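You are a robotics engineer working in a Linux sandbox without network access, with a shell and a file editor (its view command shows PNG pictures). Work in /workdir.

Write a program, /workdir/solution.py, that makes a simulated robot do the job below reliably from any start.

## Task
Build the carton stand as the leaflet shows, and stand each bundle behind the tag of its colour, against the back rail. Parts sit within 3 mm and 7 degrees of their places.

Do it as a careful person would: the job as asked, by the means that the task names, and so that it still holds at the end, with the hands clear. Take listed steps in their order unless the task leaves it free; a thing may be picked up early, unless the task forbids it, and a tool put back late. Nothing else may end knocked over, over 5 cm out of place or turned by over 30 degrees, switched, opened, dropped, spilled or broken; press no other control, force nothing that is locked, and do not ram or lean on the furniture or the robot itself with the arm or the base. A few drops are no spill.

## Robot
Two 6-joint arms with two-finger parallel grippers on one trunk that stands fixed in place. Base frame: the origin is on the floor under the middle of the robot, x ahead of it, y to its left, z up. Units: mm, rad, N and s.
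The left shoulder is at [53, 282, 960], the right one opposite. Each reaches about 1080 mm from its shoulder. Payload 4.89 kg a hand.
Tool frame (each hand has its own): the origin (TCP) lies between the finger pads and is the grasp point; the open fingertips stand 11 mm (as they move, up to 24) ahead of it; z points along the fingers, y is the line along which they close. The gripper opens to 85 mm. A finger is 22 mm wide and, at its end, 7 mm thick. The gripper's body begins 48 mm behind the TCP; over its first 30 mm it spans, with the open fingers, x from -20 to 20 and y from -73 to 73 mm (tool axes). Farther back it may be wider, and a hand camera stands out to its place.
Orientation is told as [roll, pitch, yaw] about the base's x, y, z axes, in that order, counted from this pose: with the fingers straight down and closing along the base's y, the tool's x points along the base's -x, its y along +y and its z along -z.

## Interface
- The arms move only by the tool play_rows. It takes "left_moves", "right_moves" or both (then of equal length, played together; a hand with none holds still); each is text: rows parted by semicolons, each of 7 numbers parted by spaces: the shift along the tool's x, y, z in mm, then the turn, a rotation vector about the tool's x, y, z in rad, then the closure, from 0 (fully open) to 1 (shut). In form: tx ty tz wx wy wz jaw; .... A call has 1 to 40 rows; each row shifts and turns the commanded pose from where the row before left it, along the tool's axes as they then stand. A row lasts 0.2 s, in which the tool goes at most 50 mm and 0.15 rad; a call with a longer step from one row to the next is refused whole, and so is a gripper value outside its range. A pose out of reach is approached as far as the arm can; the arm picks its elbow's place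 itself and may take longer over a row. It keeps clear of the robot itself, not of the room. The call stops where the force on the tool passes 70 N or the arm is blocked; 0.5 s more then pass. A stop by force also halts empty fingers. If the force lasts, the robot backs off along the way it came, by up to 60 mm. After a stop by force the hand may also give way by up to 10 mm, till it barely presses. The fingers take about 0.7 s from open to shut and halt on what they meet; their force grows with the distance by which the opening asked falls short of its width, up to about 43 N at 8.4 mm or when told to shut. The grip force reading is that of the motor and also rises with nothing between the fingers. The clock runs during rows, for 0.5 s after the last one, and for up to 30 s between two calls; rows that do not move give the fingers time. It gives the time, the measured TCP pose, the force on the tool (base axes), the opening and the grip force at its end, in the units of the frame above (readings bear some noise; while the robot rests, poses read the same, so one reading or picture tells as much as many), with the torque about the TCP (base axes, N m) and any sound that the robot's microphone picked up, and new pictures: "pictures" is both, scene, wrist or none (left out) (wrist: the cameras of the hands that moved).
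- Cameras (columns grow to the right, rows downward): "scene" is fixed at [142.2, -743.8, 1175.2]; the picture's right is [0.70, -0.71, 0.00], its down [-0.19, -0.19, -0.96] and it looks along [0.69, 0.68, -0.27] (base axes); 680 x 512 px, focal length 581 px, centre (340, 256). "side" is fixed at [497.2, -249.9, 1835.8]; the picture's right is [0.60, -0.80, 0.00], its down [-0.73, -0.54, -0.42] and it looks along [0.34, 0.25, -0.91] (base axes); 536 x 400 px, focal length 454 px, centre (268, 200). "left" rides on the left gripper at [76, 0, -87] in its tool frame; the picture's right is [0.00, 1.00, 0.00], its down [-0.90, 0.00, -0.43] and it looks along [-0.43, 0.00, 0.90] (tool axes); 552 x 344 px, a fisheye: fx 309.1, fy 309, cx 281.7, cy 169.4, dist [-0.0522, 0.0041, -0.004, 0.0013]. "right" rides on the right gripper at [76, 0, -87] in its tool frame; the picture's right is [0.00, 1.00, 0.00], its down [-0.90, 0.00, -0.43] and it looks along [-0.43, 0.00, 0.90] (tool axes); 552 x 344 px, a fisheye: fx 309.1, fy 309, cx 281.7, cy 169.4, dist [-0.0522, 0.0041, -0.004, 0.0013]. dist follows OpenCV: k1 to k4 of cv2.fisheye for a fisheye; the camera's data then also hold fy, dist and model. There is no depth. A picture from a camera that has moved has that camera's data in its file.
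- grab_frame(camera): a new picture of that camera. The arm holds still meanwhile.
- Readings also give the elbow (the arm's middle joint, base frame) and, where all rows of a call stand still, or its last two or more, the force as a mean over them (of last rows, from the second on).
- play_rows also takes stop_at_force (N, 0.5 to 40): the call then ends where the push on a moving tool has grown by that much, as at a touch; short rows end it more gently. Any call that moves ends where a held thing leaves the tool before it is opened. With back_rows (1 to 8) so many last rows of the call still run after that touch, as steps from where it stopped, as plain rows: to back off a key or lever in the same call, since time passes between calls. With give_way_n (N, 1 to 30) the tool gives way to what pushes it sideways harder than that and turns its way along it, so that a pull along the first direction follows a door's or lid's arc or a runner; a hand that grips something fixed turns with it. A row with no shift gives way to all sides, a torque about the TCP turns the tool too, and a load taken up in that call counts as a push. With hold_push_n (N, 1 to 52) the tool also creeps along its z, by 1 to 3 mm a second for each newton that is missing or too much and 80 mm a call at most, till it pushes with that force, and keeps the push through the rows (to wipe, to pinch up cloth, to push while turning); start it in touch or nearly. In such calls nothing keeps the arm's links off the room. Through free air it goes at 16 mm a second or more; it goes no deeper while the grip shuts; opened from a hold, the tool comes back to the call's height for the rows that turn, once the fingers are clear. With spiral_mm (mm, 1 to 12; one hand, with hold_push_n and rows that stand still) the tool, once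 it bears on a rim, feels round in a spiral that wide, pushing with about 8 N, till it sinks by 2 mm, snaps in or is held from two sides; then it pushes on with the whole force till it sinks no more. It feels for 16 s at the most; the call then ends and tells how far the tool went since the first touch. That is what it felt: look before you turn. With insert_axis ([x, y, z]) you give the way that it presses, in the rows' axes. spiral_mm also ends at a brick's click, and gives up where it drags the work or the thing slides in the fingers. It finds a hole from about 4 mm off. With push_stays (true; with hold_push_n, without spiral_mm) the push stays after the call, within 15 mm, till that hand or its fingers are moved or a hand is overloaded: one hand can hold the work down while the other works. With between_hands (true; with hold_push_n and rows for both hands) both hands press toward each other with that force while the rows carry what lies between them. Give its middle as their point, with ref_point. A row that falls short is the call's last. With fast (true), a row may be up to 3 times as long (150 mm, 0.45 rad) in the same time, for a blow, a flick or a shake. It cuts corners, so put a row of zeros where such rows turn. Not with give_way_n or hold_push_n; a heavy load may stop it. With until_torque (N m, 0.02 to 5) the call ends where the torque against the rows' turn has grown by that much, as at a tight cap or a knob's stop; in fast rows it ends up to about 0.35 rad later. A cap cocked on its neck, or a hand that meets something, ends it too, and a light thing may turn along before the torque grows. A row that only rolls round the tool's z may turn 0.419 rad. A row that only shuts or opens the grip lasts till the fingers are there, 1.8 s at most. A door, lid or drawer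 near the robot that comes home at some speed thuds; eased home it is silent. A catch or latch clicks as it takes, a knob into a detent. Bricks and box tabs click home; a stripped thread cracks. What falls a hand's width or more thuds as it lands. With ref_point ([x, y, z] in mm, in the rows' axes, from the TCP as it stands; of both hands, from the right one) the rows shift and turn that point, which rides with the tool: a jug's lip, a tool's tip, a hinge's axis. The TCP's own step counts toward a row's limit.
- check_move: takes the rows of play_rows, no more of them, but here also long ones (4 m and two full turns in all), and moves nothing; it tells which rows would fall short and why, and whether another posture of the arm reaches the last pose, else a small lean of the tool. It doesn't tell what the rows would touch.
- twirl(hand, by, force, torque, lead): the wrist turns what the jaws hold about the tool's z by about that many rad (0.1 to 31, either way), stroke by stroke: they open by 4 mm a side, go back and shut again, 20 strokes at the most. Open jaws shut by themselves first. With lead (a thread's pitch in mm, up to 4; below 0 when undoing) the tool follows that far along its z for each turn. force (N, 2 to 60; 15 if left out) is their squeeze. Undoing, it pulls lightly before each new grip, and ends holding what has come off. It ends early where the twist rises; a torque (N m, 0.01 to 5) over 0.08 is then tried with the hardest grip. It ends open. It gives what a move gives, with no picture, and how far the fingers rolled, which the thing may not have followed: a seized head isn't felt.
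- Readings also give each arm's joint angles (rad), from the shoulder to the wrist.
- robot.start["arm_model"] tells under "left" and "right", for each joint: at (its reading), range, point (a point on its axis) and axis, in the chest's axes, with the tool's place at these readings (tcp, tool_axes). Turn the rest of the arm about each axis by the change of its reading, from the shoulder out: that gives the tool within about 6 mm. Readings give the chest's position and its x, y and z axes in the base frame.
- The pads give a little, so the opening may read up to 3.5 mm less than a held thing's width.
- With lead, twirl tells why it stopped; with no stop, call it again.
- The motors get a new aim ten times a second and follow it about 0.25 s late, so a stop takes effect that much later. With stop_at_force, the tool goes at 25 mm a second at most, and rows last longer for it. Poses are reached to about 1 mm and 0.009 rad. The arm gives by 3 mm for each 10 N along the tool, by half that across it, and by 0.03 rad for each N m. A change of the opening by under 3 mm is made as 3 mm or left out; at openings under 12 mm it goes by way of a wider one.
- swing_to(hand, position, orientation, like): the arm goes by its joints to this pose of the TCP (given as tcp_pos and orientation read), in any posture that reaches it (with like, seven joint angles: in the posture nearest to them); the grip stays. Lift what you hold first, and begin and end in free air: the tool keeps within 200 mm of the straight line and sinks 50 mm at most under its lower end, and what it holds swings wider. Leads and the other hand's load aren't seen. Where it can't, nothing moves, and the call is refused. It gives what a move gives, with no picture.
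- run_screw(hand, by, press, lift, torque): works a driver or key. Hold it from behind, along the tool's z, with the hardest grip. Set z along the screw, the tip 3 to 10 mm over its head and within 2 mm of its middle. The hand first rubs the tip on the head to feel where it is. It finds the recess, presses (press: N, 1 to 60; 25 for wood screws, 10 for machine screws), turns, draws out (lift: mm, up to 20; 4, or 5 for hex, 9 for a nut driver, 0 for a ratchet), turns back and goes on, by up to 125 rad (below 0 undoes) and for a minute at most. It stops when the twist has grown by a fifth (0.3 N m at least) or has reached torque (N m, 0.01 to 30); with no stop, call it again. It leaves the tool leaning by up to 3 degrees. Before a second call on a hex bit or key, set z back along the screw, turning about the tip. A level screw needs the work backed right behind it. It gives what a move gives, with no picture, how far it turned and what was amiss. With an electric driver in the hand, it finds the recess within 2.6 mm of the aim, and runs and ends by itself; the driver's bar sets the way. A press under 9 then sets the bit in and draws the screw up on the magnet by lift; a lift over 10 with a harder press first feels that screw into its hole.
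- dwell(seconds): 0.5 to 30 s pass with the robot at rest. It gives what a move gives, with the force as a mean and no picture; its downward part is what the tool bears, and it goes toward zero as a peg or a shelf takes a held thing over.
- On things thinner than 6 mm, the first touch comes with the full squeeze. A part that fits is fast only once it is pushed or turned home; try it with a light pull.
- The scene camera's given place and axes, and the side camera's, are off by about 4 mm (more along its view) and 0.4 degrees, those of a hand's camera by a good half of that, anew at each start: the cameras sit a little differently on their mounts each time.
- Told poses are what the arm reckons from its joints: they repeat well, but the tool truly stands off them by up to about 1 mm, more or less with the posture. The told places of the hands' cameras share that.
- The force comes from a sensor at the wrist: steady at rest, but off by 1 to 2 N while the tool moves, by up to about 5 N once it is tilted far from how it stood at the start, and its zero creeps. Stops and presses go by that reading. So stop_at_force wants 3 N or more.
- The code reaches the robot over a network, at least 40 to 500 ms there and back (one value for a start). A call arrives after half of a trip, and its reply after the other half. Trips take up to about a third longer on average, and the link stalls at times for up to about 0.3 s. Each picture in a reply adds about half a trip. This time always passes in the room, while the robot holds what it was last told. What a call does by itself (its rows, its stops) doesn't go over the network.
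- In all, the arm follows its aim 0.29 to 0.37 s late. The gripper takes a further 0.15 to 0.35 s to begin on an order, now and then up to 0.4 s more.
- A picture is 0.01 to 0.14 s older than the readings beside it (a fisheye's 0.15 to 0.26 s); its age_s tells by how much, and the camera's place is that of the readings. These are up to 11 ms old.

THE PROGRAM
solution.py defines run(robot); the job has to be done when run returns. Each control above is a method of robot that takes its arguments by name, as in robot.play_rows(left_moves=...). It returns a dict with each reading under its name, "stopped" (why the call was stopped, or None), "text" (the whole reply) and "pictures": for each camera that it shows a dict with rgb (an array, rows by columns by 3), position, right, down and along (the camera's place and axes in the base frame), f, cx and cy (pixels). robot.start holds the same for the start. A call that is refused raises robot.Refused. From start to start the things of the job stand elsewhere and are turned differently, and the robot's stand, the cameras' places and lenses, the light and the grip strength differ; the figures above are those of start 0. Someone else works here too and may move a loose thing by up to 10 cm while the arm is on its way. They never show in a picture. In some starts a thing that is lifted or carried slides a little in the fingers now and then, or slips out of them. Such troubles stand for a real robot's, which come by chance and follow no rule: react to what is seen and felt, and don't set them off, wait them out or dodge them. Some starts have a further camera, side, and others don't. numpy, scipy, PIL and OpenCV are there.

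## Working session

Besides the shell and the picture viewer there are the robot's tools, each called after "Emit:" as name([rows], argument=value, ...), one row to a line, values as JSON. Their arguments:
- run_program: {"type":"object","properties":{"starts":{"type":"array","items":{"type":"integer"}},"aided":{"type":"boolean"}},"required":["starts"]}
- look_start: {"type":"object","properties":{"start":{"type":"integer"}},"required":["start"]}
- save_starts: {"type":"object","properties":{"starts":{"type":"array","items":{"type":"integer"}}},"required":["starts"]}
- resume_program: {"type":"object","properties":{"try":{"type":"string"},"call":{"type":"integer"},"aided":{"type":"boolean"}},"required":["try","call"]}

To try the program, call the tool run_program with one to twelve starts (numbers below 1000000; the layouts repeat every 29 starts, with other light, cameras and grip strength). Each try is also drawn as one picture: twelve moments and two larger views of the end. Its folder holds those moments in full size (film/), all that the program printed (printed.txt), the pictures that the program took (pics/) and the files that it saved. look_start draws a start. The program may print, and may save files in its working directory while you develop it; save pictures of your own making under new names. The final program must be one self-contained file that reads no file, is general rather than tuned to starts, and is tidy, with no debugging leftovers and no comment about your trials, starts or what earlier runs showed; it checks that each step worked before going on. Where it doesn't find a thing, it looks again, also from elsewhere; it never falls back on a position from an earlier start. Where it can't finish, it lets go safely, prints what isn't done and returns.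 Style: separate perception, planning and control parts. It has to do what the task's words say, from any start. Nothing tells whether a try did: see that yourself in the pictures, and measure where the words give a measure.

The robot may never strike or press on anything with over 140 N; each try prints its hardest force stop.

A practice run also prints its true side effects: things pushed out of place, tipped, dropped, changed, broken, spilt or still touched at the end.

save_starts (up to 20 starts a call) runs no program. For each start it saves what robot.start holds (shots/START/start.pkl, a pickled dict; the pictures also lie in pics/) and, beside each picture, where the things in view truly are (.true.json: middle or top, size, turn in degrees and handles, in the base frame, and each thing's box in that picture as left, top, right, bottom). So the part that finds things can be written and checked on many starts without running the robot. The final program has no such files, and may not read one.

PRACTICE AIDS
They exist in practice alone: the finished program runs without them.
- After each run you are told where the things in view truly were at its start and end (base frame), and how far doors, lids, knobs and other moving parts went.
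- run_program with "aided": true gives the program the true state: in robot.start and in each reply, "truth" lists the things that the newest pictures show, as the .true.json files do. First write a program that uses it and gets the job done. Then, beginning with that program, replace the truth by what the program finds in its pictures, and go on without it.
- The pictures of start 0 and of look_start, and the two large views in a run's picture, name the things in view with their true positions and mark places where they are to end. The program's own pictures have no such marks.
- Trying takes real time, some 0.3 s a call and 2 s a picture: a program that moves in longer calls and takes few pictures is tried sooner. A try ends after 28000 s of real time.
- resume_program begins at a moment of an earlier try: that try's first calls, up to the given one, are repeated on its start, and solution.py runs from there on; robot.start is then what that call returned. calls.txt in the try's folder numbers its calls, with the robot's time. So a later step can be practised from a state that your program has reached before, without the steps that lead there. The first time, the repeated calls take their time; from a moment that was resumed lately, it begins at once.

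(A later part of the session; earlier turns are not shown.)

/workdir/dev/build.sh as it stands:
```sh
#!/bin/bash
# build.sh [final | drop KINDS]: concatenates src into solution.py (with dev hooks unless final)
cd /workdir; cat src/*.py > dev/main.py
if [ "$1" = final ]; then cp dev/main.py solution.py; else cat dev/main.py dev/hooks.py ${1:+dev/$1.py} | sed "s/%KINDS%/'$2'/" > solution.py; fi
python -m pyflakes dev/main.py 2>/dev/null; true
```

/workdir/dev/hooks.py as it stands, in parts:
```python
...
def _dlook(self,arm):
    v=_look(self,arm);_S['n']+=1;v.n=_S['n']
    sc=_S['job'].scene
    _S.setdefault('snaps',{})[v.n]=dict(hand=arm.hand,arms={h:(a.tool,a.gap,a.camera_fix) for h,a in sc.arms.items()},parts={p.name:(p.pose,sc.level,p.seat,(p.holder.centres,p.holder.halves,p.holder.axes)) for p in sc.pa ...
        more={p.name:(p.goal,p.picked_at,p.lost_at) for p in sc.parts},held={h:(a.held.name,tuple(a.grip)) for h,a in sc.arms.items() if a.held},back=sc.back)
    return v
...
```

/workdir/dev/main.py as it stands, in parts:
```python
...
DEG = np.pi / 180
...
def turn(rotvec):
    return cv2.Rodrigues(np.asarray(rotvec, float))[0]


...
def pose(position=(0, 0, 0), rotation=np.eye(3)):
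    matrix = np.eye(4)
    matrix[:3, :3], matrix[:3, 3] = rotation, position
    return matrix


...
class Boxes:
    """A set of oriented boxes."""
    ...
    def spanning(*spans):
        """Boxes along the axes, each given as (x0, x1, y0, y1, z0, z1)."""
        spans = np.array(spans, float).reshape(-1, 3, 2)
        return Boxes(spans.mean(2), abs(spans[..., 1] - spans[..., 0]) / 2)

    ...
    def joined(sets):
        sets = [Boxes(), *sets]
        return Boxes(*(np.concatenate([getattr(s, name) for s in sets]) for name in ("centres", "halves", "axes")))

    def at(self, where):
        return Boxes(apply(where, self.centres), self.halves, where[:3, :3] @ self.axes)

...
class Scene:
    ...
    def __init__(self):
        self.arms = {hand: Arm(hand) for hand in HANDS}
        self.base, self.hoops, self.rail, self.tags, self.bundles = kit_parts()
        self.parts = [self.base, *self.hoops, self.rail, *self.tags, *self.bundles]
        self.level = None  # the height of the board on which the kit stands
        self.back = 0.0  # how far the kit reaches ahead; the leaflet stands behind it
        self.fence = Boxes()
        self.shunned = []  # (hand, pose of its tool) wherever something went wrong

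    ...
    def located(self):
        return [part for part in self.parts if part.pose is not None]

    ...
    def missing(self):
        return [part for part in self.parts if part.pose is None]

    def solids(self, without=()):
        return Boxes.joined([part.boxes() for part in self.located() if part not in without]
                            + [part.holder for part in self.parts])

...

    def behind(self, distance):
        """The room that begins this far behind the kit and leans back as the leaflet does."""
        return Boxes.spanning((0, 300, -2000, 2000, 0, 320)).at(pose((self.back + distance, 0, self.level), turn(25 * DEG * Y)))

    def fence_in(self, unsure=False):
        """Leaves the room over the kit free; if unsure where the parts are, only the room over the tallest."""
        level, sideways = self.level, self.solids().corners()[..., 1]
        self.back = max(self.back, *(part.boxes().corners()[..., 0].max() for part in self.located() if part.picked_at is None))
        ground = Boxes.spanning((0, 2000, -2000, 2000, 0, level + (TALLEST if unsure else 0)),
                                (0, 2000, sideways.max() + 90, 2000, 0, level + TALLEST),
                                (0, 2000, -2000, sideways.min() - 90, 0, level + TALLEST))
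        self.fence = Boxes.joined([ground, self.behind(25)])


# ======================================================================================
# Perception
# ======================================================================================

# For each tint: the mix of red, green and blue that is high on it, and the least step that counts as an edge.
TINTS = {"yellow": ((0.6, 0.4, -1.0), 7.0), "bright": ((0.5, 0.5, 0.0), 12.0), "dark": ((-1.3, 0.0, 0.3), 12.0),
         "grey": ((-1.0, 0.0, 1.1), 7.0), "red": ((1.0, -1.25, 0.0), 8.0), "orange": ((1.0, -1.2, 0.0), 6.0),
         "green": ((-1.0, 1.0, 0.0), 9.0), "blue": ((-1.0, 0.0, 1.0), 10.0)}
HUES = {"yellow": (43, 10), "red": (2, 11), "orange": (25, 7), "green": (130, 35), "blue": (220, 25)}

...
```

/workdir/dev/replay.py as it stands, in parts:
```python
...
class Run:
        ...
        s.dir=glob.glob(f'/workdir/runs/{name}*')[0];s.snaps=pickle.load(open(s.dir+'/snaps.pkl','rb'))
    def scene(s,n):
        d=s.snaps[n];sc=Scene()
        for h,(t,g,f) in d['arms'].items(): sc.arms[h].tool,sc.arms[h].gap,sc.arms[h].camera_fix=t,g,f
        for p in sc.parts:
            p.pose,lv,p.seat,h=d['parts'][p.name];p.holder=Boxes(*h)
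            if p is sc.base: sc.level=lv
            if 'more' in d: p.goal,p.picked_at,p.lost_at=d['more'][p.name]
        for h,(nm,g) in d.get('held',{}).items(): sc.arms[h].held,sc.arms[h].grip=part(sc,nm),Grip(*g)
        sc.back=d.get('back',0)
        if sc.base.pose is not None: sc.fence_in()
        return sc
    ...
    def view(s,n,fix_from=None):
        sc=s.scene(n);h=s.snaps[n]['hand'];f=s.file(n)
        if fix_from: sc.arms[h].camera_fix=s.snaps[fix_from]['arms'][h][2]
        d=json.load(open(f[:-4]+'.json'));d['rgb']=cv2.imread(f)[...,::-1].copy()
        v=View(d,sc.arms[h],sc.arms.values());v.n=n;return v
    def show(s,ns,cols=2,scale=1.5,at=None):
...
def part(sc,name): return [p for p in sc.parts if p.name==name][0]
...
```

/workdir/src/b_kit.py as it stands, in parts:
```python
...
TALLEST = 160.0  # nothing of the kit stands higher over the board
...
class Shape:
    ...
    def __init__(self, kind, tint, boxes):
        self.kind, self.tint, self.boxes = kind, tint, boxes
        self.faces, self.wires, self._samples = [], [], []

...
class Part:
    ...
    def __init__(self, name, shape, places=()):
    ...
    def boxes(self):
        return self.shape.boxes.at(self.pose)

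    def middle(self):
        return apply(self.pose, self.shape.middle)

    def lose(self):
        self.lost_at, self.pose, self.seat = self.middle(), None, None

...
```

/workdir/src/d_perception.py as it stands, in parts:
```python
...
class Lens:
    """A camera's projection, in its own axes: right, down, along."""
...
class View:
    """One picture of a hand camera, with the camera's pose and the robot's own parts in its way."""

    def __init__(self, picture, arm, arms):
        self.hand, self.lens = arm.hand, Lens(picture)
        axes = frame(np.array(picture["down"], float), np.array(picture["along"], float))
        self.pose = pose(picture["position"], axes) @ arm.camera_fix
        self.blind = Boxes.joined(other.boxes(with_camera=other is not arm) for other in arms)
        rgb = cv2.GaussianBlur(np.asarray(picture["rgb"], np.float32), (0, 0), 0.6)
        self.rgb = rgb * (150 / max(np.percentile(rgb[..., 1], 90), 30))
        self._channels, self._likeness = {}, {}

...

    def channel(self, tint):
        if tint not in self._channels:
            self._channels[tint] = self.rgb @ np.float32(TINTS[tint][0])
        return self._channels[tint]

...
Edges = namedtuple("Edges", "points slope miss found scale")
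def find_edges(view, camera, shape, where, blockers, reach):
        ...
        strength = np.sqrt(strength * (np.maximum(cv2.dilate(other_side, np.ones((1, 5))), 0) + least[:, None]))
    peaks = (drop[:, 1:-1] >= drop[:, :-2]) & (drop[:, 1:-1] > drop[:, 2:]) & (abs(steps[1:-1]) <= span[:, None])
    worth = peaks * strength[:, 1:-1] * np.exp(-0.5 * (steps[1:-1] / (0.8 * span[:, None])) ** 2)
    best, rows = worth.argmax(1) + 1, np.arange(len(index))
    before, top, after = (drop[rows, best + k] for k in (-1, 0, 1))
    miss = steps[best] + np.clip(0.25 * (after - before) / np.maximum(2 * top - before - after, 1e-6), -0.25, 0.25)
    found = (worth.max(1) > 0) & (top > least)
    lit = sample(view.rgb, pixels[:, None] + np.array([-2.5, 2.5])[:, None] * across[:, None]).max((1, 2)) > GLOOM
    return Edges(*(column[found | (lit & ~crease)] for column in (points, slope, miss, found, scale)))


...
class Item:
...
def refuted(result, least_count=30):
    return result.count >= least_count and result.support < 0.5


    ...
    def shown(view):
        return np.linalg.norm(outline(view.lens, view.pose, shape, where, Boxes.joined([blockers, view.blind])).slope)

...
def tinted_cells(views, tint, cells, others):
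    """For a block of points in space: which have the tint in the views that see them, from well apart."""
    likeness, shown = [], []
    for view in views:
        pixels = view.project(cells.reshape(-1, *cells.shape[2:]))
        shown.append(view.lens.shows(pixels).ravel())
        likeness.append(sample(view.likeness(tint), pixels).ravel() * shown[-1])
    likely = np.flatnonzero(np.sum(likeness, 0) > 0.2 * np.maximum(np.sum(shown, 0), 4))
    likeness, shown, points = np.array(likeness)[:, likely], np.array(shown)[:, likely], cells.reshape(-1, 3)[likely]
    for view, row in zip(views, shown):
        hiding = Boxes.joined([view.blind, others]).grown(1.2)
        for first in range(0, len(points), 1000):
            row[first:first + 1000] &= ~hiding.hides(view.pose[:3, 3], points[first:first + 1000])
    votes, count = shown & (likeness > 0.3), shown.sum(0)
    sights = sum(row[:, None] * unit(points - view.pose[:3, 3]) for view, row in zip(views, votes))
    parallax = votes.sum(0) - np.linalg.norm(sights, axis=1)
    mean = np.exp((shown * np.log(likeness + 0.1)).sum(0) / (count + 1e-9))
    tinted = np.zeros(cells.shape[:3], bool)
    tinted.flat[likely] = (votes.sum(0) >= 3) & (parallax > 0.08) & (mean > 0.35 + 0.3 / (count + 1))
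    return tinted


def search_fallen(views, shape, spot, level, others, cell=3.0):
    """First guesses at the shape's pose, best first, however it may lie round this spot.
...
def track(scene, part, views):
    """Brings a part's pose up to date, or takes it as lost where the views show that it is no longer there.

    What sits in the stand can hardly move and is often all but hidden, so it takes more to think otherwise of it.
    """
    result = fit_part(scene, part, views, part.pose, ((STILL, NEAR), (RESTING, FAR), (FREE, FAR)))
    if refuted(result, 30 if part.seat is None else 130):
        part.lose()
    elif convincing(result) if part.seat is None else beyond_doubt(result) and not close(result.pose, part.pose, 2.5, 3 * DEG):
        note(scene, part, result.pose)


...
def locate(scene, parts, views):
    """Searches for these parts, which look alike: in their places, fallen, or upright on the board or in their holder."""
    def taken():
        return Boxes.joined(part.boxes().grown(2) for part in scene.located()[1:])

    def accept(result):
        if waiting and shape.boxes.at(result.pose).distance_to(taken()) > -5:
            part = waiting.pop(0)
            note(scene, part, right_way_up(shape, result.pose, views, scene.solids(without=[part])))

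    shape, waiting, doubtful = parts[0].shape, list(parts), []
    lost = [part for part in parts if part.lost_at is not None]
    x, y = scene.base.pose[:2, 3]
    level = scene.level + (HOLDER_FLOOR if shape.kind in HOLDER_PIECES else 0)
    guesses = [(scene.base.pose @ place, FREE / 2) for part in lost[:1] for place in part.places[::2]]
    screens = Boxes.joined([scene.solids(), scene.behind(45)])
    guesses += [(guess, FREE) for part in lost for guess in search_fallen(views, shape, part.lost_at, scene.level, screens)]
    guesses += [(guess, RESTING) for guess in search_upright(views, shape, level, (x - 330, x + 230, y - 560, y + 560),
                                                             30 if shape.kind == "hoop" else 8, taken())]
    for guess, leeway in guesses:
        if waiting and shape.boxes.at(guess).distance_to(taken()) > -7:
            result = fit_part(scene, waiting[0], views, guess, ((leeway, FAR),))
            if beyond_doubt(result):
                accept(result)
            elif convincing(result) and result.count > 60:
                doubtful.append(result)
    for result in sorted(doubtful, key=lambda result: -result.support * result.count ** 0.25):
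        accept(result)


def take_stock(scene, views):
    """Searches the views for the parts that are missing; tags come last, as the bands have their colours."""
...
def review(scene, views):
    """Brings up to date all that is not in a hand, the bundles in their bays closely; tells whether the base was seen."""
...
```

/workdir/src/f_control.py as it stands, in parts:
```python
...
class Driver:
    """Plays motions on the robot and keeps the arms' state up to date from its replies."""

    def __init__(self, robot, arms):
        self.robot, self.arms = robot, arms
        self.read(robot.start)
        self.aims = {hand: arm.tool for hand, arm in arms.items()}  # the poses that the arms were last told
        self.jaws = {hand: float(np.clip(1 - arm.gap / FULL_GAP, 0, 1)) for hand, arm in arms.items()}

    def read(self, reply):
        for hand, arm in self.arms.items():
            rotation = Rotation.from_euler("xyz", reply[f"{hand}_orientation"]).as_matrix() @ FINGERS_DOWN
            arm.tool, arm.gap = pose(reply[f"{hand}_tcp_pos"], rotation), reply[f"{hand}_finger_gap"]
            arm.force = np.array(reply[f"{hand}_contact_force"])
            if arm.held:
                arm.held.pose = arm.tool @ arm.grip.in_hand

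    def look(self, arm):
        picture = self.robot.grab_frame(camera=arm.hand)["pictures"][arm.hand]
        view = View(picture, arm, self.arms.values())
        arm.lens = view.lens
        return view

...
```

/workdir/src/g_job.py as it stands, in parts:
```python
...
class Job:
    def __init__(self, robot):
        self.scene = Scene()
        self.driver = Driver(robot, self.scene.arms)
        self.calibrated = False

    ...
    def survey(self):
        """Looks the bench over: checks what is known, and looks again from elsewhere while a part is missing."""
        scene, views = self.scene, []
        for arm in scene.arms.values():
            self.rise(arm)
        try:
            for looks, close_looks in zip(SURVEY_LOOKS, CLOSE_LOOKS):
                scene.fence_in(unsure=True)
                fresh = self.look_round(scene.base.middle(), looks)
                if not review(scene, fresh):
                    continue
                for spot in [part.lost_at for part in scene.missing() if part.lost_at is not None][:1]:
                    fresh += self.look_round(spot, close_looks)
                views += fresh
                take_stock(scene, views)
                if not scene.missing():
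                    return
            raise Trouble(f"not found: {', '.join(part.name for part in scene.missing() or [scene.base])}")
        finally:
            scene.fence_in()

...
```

View /workdir/dev/a.png

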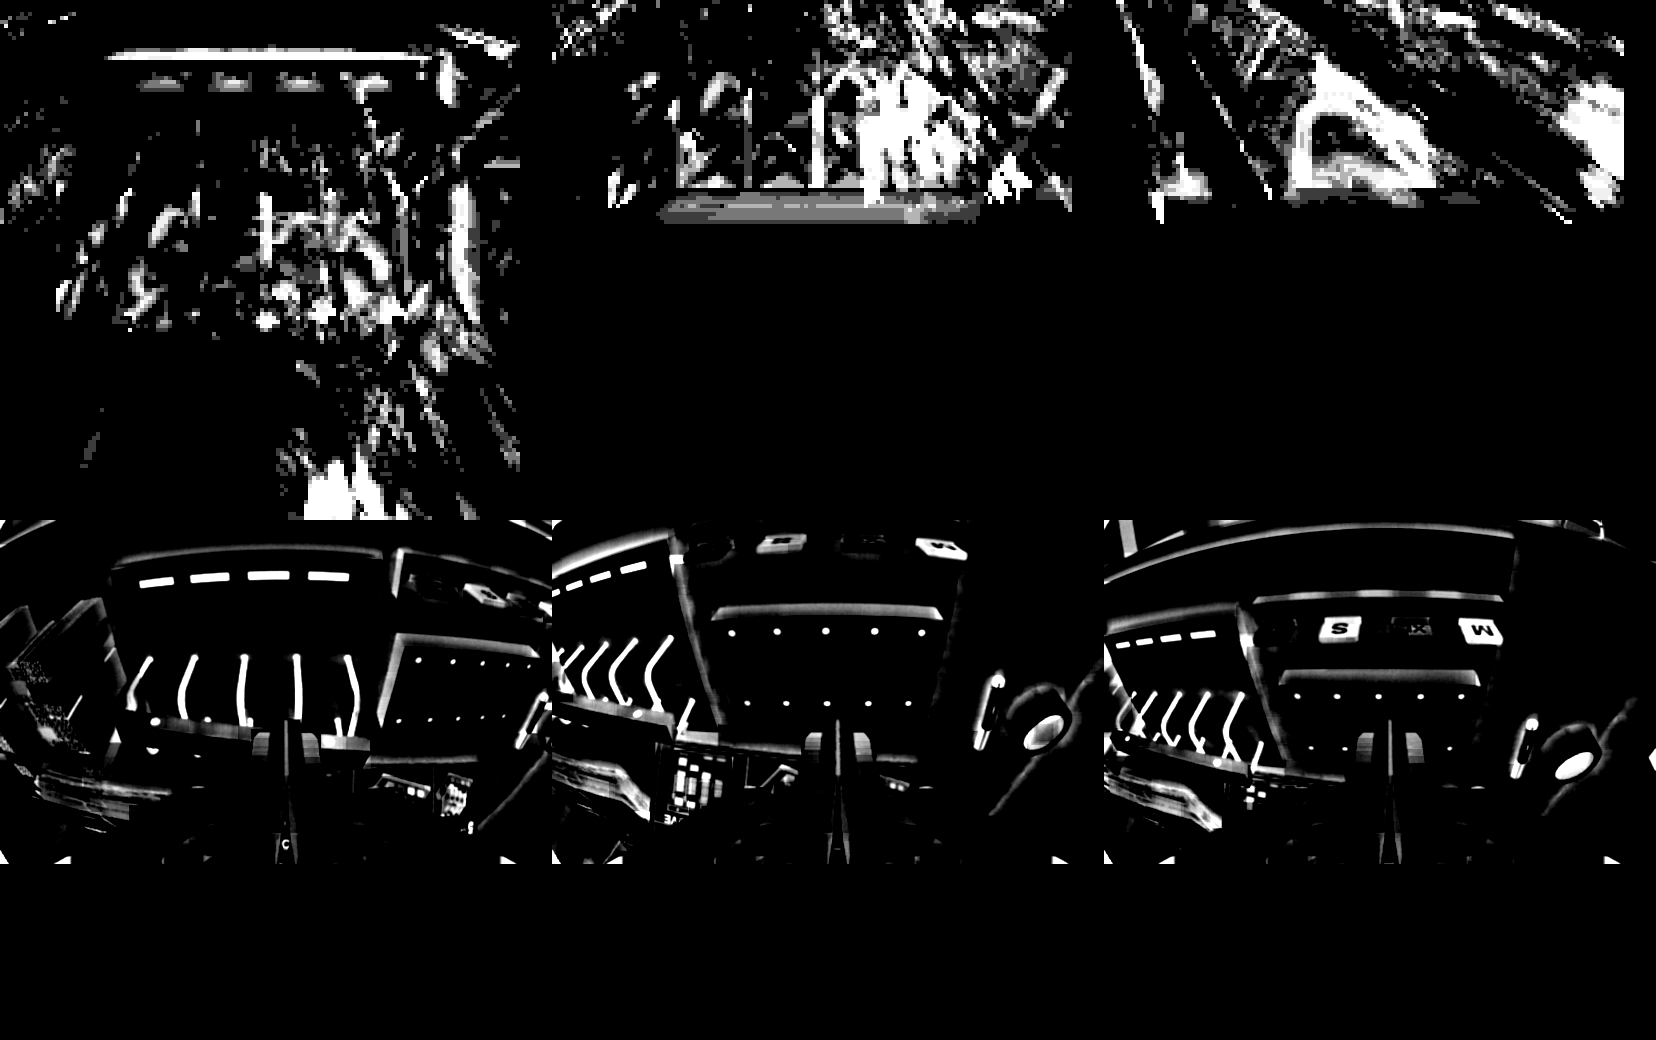

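```bash
cd /workdir && python - <<'E'
p='src/b_kit.py';s=open(p).read()
old=s[s.index('    def behind(self, distance):'):]
new='''    def fence_in(self, unsure=False):
        """Leaves the room over the kit free; if unsure where the parts are, only the room over the tallest.

        The room behind the kit is fenced off, leaning back as the leaflet does.
        """
        unmoved = [part for part in self.located() if part.picked_at is None]
        corners = Boxes.joined([part.boxes() for part in unmoved] + [part.holder for part in unmoved]).corners()
        self.spread = np.array([np.minimum(self.spread[0], corners.min((0, 1))[:2]),
                                np.maximum(self.spread[1], corners.max((0, 1))[:2])])
        (_, right), (back, left), level = *self.spread, self.level
        ground = Boxes.spanning((0, 2000, -2000, 2000, 0, level + (TALLEST if unsure else 0)),
                                (0, 2000, left + 90, 2000, 0, level + TALLEST), (0, 2000, -2000, right - 90, 0, level + TALLEST))
        behind = Boxes.spanning((0, 300, -2000, 2000, 0, 320)).at(pose((back + 25, 0, level), turn(25 * DEG * Y)))
        self.fence = Boxes.joined([ground, behind])

    def on_bench(self, points, margin):
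        return ((points[..., :2] > self.spread[0] - margin) & (points[..., :2] < self.spread[1] + margin)).all(-1)

'''
s=s.replace(old,new)
s=s.replace("        self.back = 0.0  # how far the kit reaches ahead; the leaflet stands behind it\n","        self.spread = np.array([[np.inf] * 2, [-np.inf] * 2])  # the least and the greatest x and y of the kit as laid out\n        self.taken_stock = False  # whether all parts have been found once\n")
open(p,'w').write(s)

p='src/d_perception.py';s=open(p).read()
s=s.replace('''    def __init__(self, picture, arm, arms):
        self.hand, self.lens = arm.hand, Lens(picture)''','''    def __init__(self, picture, arm, scene):
        self.hand, self.lens, self.scene = arm.hand, Lens(picture), scene''')
s=s.replace("for other in arms)\n        rgb","for other in scene.arms.values())\n        rgb")
s=s.replace('''    def channel(self, tint):''','''    def before_bench(self, points):
        """Which points are seen against the bench; the leaflet, the floor and the rest of the room may have any tint."""
        if not self.scene.taken_stock:
            return np.ones(len(points), bool)
        eye = self.pose[:3, 3]
        ground = eye + (points - eye) * (eye[2] - self.scene.level) / np.maximum(eye[2] - points[:, 2:], 1)
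        return self.scene.on_bench(ground, (20, 60))

    def channel(self, tint):''')
s=s.replace('''    return Edges(*(column[found | (lit & ~crease)] for column''','''    telling = lit & ~crease & view.before_bench(points)
    return Edges(*(column[found | telling] for column''')
s=s.replace('''    votes, count = shown & (likeness > 0.3), shown.sum(0)
''','''    votes, count = shown & (likeness > 0.3) & [view.before_bench(points) for view in views], shown.sum(0)
''')
s=s.replace('''    screens = Boxes.joined([scene.solids(), scene.behind(45)])
''','')
s=s.replace("search_fallen(views, shape, part.lost_at, scene.level, screens)","search_fallen(views, shape, part.lost_at, scene.level, scene.solids())")
s=s.replace('''    if refuted(result, 30 if part.seat is None else 130):
        part.lose()''','''    if refuted(result) if part.seat is None else refuted(result, 130) and not scene.missing():
        part.lose()''')
open(p,'w').write(s)

p='src/f_control.py';s=open(p).read()
s=s.replace('''    def __init__(self, robot, arms):
        self.robot, self.arms = robot, arms''','''    def __init__(self, robot, scene):
        self.robot, self.scene, self.arms = robot, scene, scene.arms''')
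s=s.replace("for hand, arm in arms.items()}","for hand, arm in self.arms.items()}")
s=s.replace("View(picture, arm, self.arms.values())","View(picture, arm, self.scene)")
open(p,'w').write(s)
p='src/g_job.py';s=open(p).read()
s=s.replace("Driver(robot, self.scene.arms)","Driver(robot, self.scene)")
s=s.replace('''                if not scene.missing():
                    return
''','''                if not scene.missing():
                    scene.taken_stock = True
                    return
''')
open(p,'w').write(s)

p='dev/hooks.py';s=open(p).read()
s=s.replace(",back=sc.back)",")");open(p,'w').write(s)
p='dev/replay.py';s=open(p).read()
s=s.replace("        sc.back=d.get('back',0)\n","""        if first and s.first and n>=s.first: sc.spread,sc.taken_stock=s.scene(s.first,False).spread,True
""").replace("def scene(s,n):","def scene(s,n,first=True):").replace("sc.arms.values());v.n=n","sc);v.n=n")
s=s.replace("'rb'))\n","'rb'))\n        s.first=next((n for n in sorted(s.snaps) if all(v[0] is not None for v in s.snaps[n]['parts'].values())),None)\n",1)
open(p,'w').write(s)
E
dev/build.sh drop "hoop rail tag bundle"; cd dev; grep -n "View(" *.py | grep -v "^main\|^lib0" | head; cat > fallen.py <<'E'
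"""fallen.py [RUN...]: re-runs the first survey after each loss; compares with what the run found"""
from replay import *
import re
def cases(name):
    r=Run(name);L=open(r.dir+'/log.txt').read()
    for m in re.finditer(r'\[ *(\d+) +\d+s\] TROUBLE the (.*) slipped',L): yield r,int(m.group(1)),m.group(2)
for name in sys.argv[1:]:
    for r,n,nm in cases(name):
        ns=[k for k in sorted(r.snaps) if k>n][:10]
        if len(ns)<10: continue
        sc=r.scene(ns[0]);views=[r.view(k) for k in ns];t=time.time();p=part(sc,nm);lost=p.lost_at
        best=[];_fp=fit_part
        def fp(s_,q,*a):
            x=_fp(s_,q,*a)
            if q is p: best.append((round(float(x.support),2),x.count))
            return x
        main.fit_part=fp
        review(sc,views[:6]);take_stock(sc,views)
        print(name,n,nm,'lost',lost.round(),'->',None if p.pose is None else (p.middle().round(),p.pose[2,:3].round(2)),[q.name for q in sc.missing()],'try',len(best),sorted(best)[-1:],'%.0fs'%(time.time()-t),flush=True)
E
(OMP_NUM_THREADS=1 python fallen.py 016_start10 016_start13 017_start16 > f0.txt & OMP_NUM_THREADS=1 python fallen.py 017_start17 017_start18 017_start19 > f1.txt; wait); cat f0.txt f1.txt | sed 's/array//g'
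```

```text
replay.py:23:        v=View(d,sc.arms[h],sc.arms.values());v.n=n;return v
util.py:10:    v=View(d,a,[a]);v.tool=a.tool;return v
016_start10 139 back rail lost [670. -21. 800.] -> (([673., -13., 771.]), ([ 0., -0.,  1.])) [] try 2 [(1.0, 496)] 4s
016_start10 303 blue bundle lost [ 814. -306.  991.] -> (([ 823., -234.,  812.]), ([0., 0., 1.])) [] try 2 [(1.0, 587)] 5s
016_start10 332 blue bundle lost [ 823. -235.  832.] -> (([ 822., -236.,  812.]), ([-0., -0.,  1.])) [] try 2 [(0.99, 574)] 5s
016_start13 194 blue tag lost [725. 395. 846.] -> (([729., 359., 793.]), ([-0.01, -1.  , -0.  ])) [] try 2 [(1.0, 270)] 3s
016_start13 265 orange bundle lost [ 825. -145.  848.] -> (([ 815., -147.,  820.]), ([-0.,  0.,  1.])) ['green bundle'] try 3 [(0.97, 678)] 10s
017_start16 44 hoop 5 lost [ 874. -199.  845.] -> None ['hoop 5'] try 39 [(1.0, 16)] 6s
017_start17 43 hoop 5 lost [907.  47. 843.] -> (([909., -35., 782.]), ([ 0., -1., -0.])) [] try 6 [(0.99, 284)] 5s
017_start17 159 back rail lost [720. -20. 817.] -> (([721., -16., 771.]), ([-0.,  0.,  1.])) [] try 2 [(1.0, 497)] 5s
017_start17 239 orange tag lost [775. 125. 852.] -> (([779.,  94., 782.]), ([ 1.,  0., -0.])) [] try 2 [(0.92, 370)] 3s
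017_start18 127 hoop 1 lost [869.  64. 845.] -> (([869., -42., 789.]), ([ 0.  ,  0.99, -0.13])) [] try 2 [(0.97, 453)] 5s
017_start18 185 back rail lost [ 854. -182.  888.] -> None ['back rail'] try 15 [(0.48, 270)] 10s
017_start19 111 hoop 4 lost [856. 311. 846.] -> (([857., 220., 791.]), ([-0., -1.,  0.])) [] try 2 [(0.97, 472)] 4s
017_start19 160 back rail lost [789. -20. 888.] -> None ['back rail'] try 21 [(0.57, 349)] 21sTraceback (most recent call last):
  File "<stdin>", line 2, in <module>
ValueError: substring not found
```

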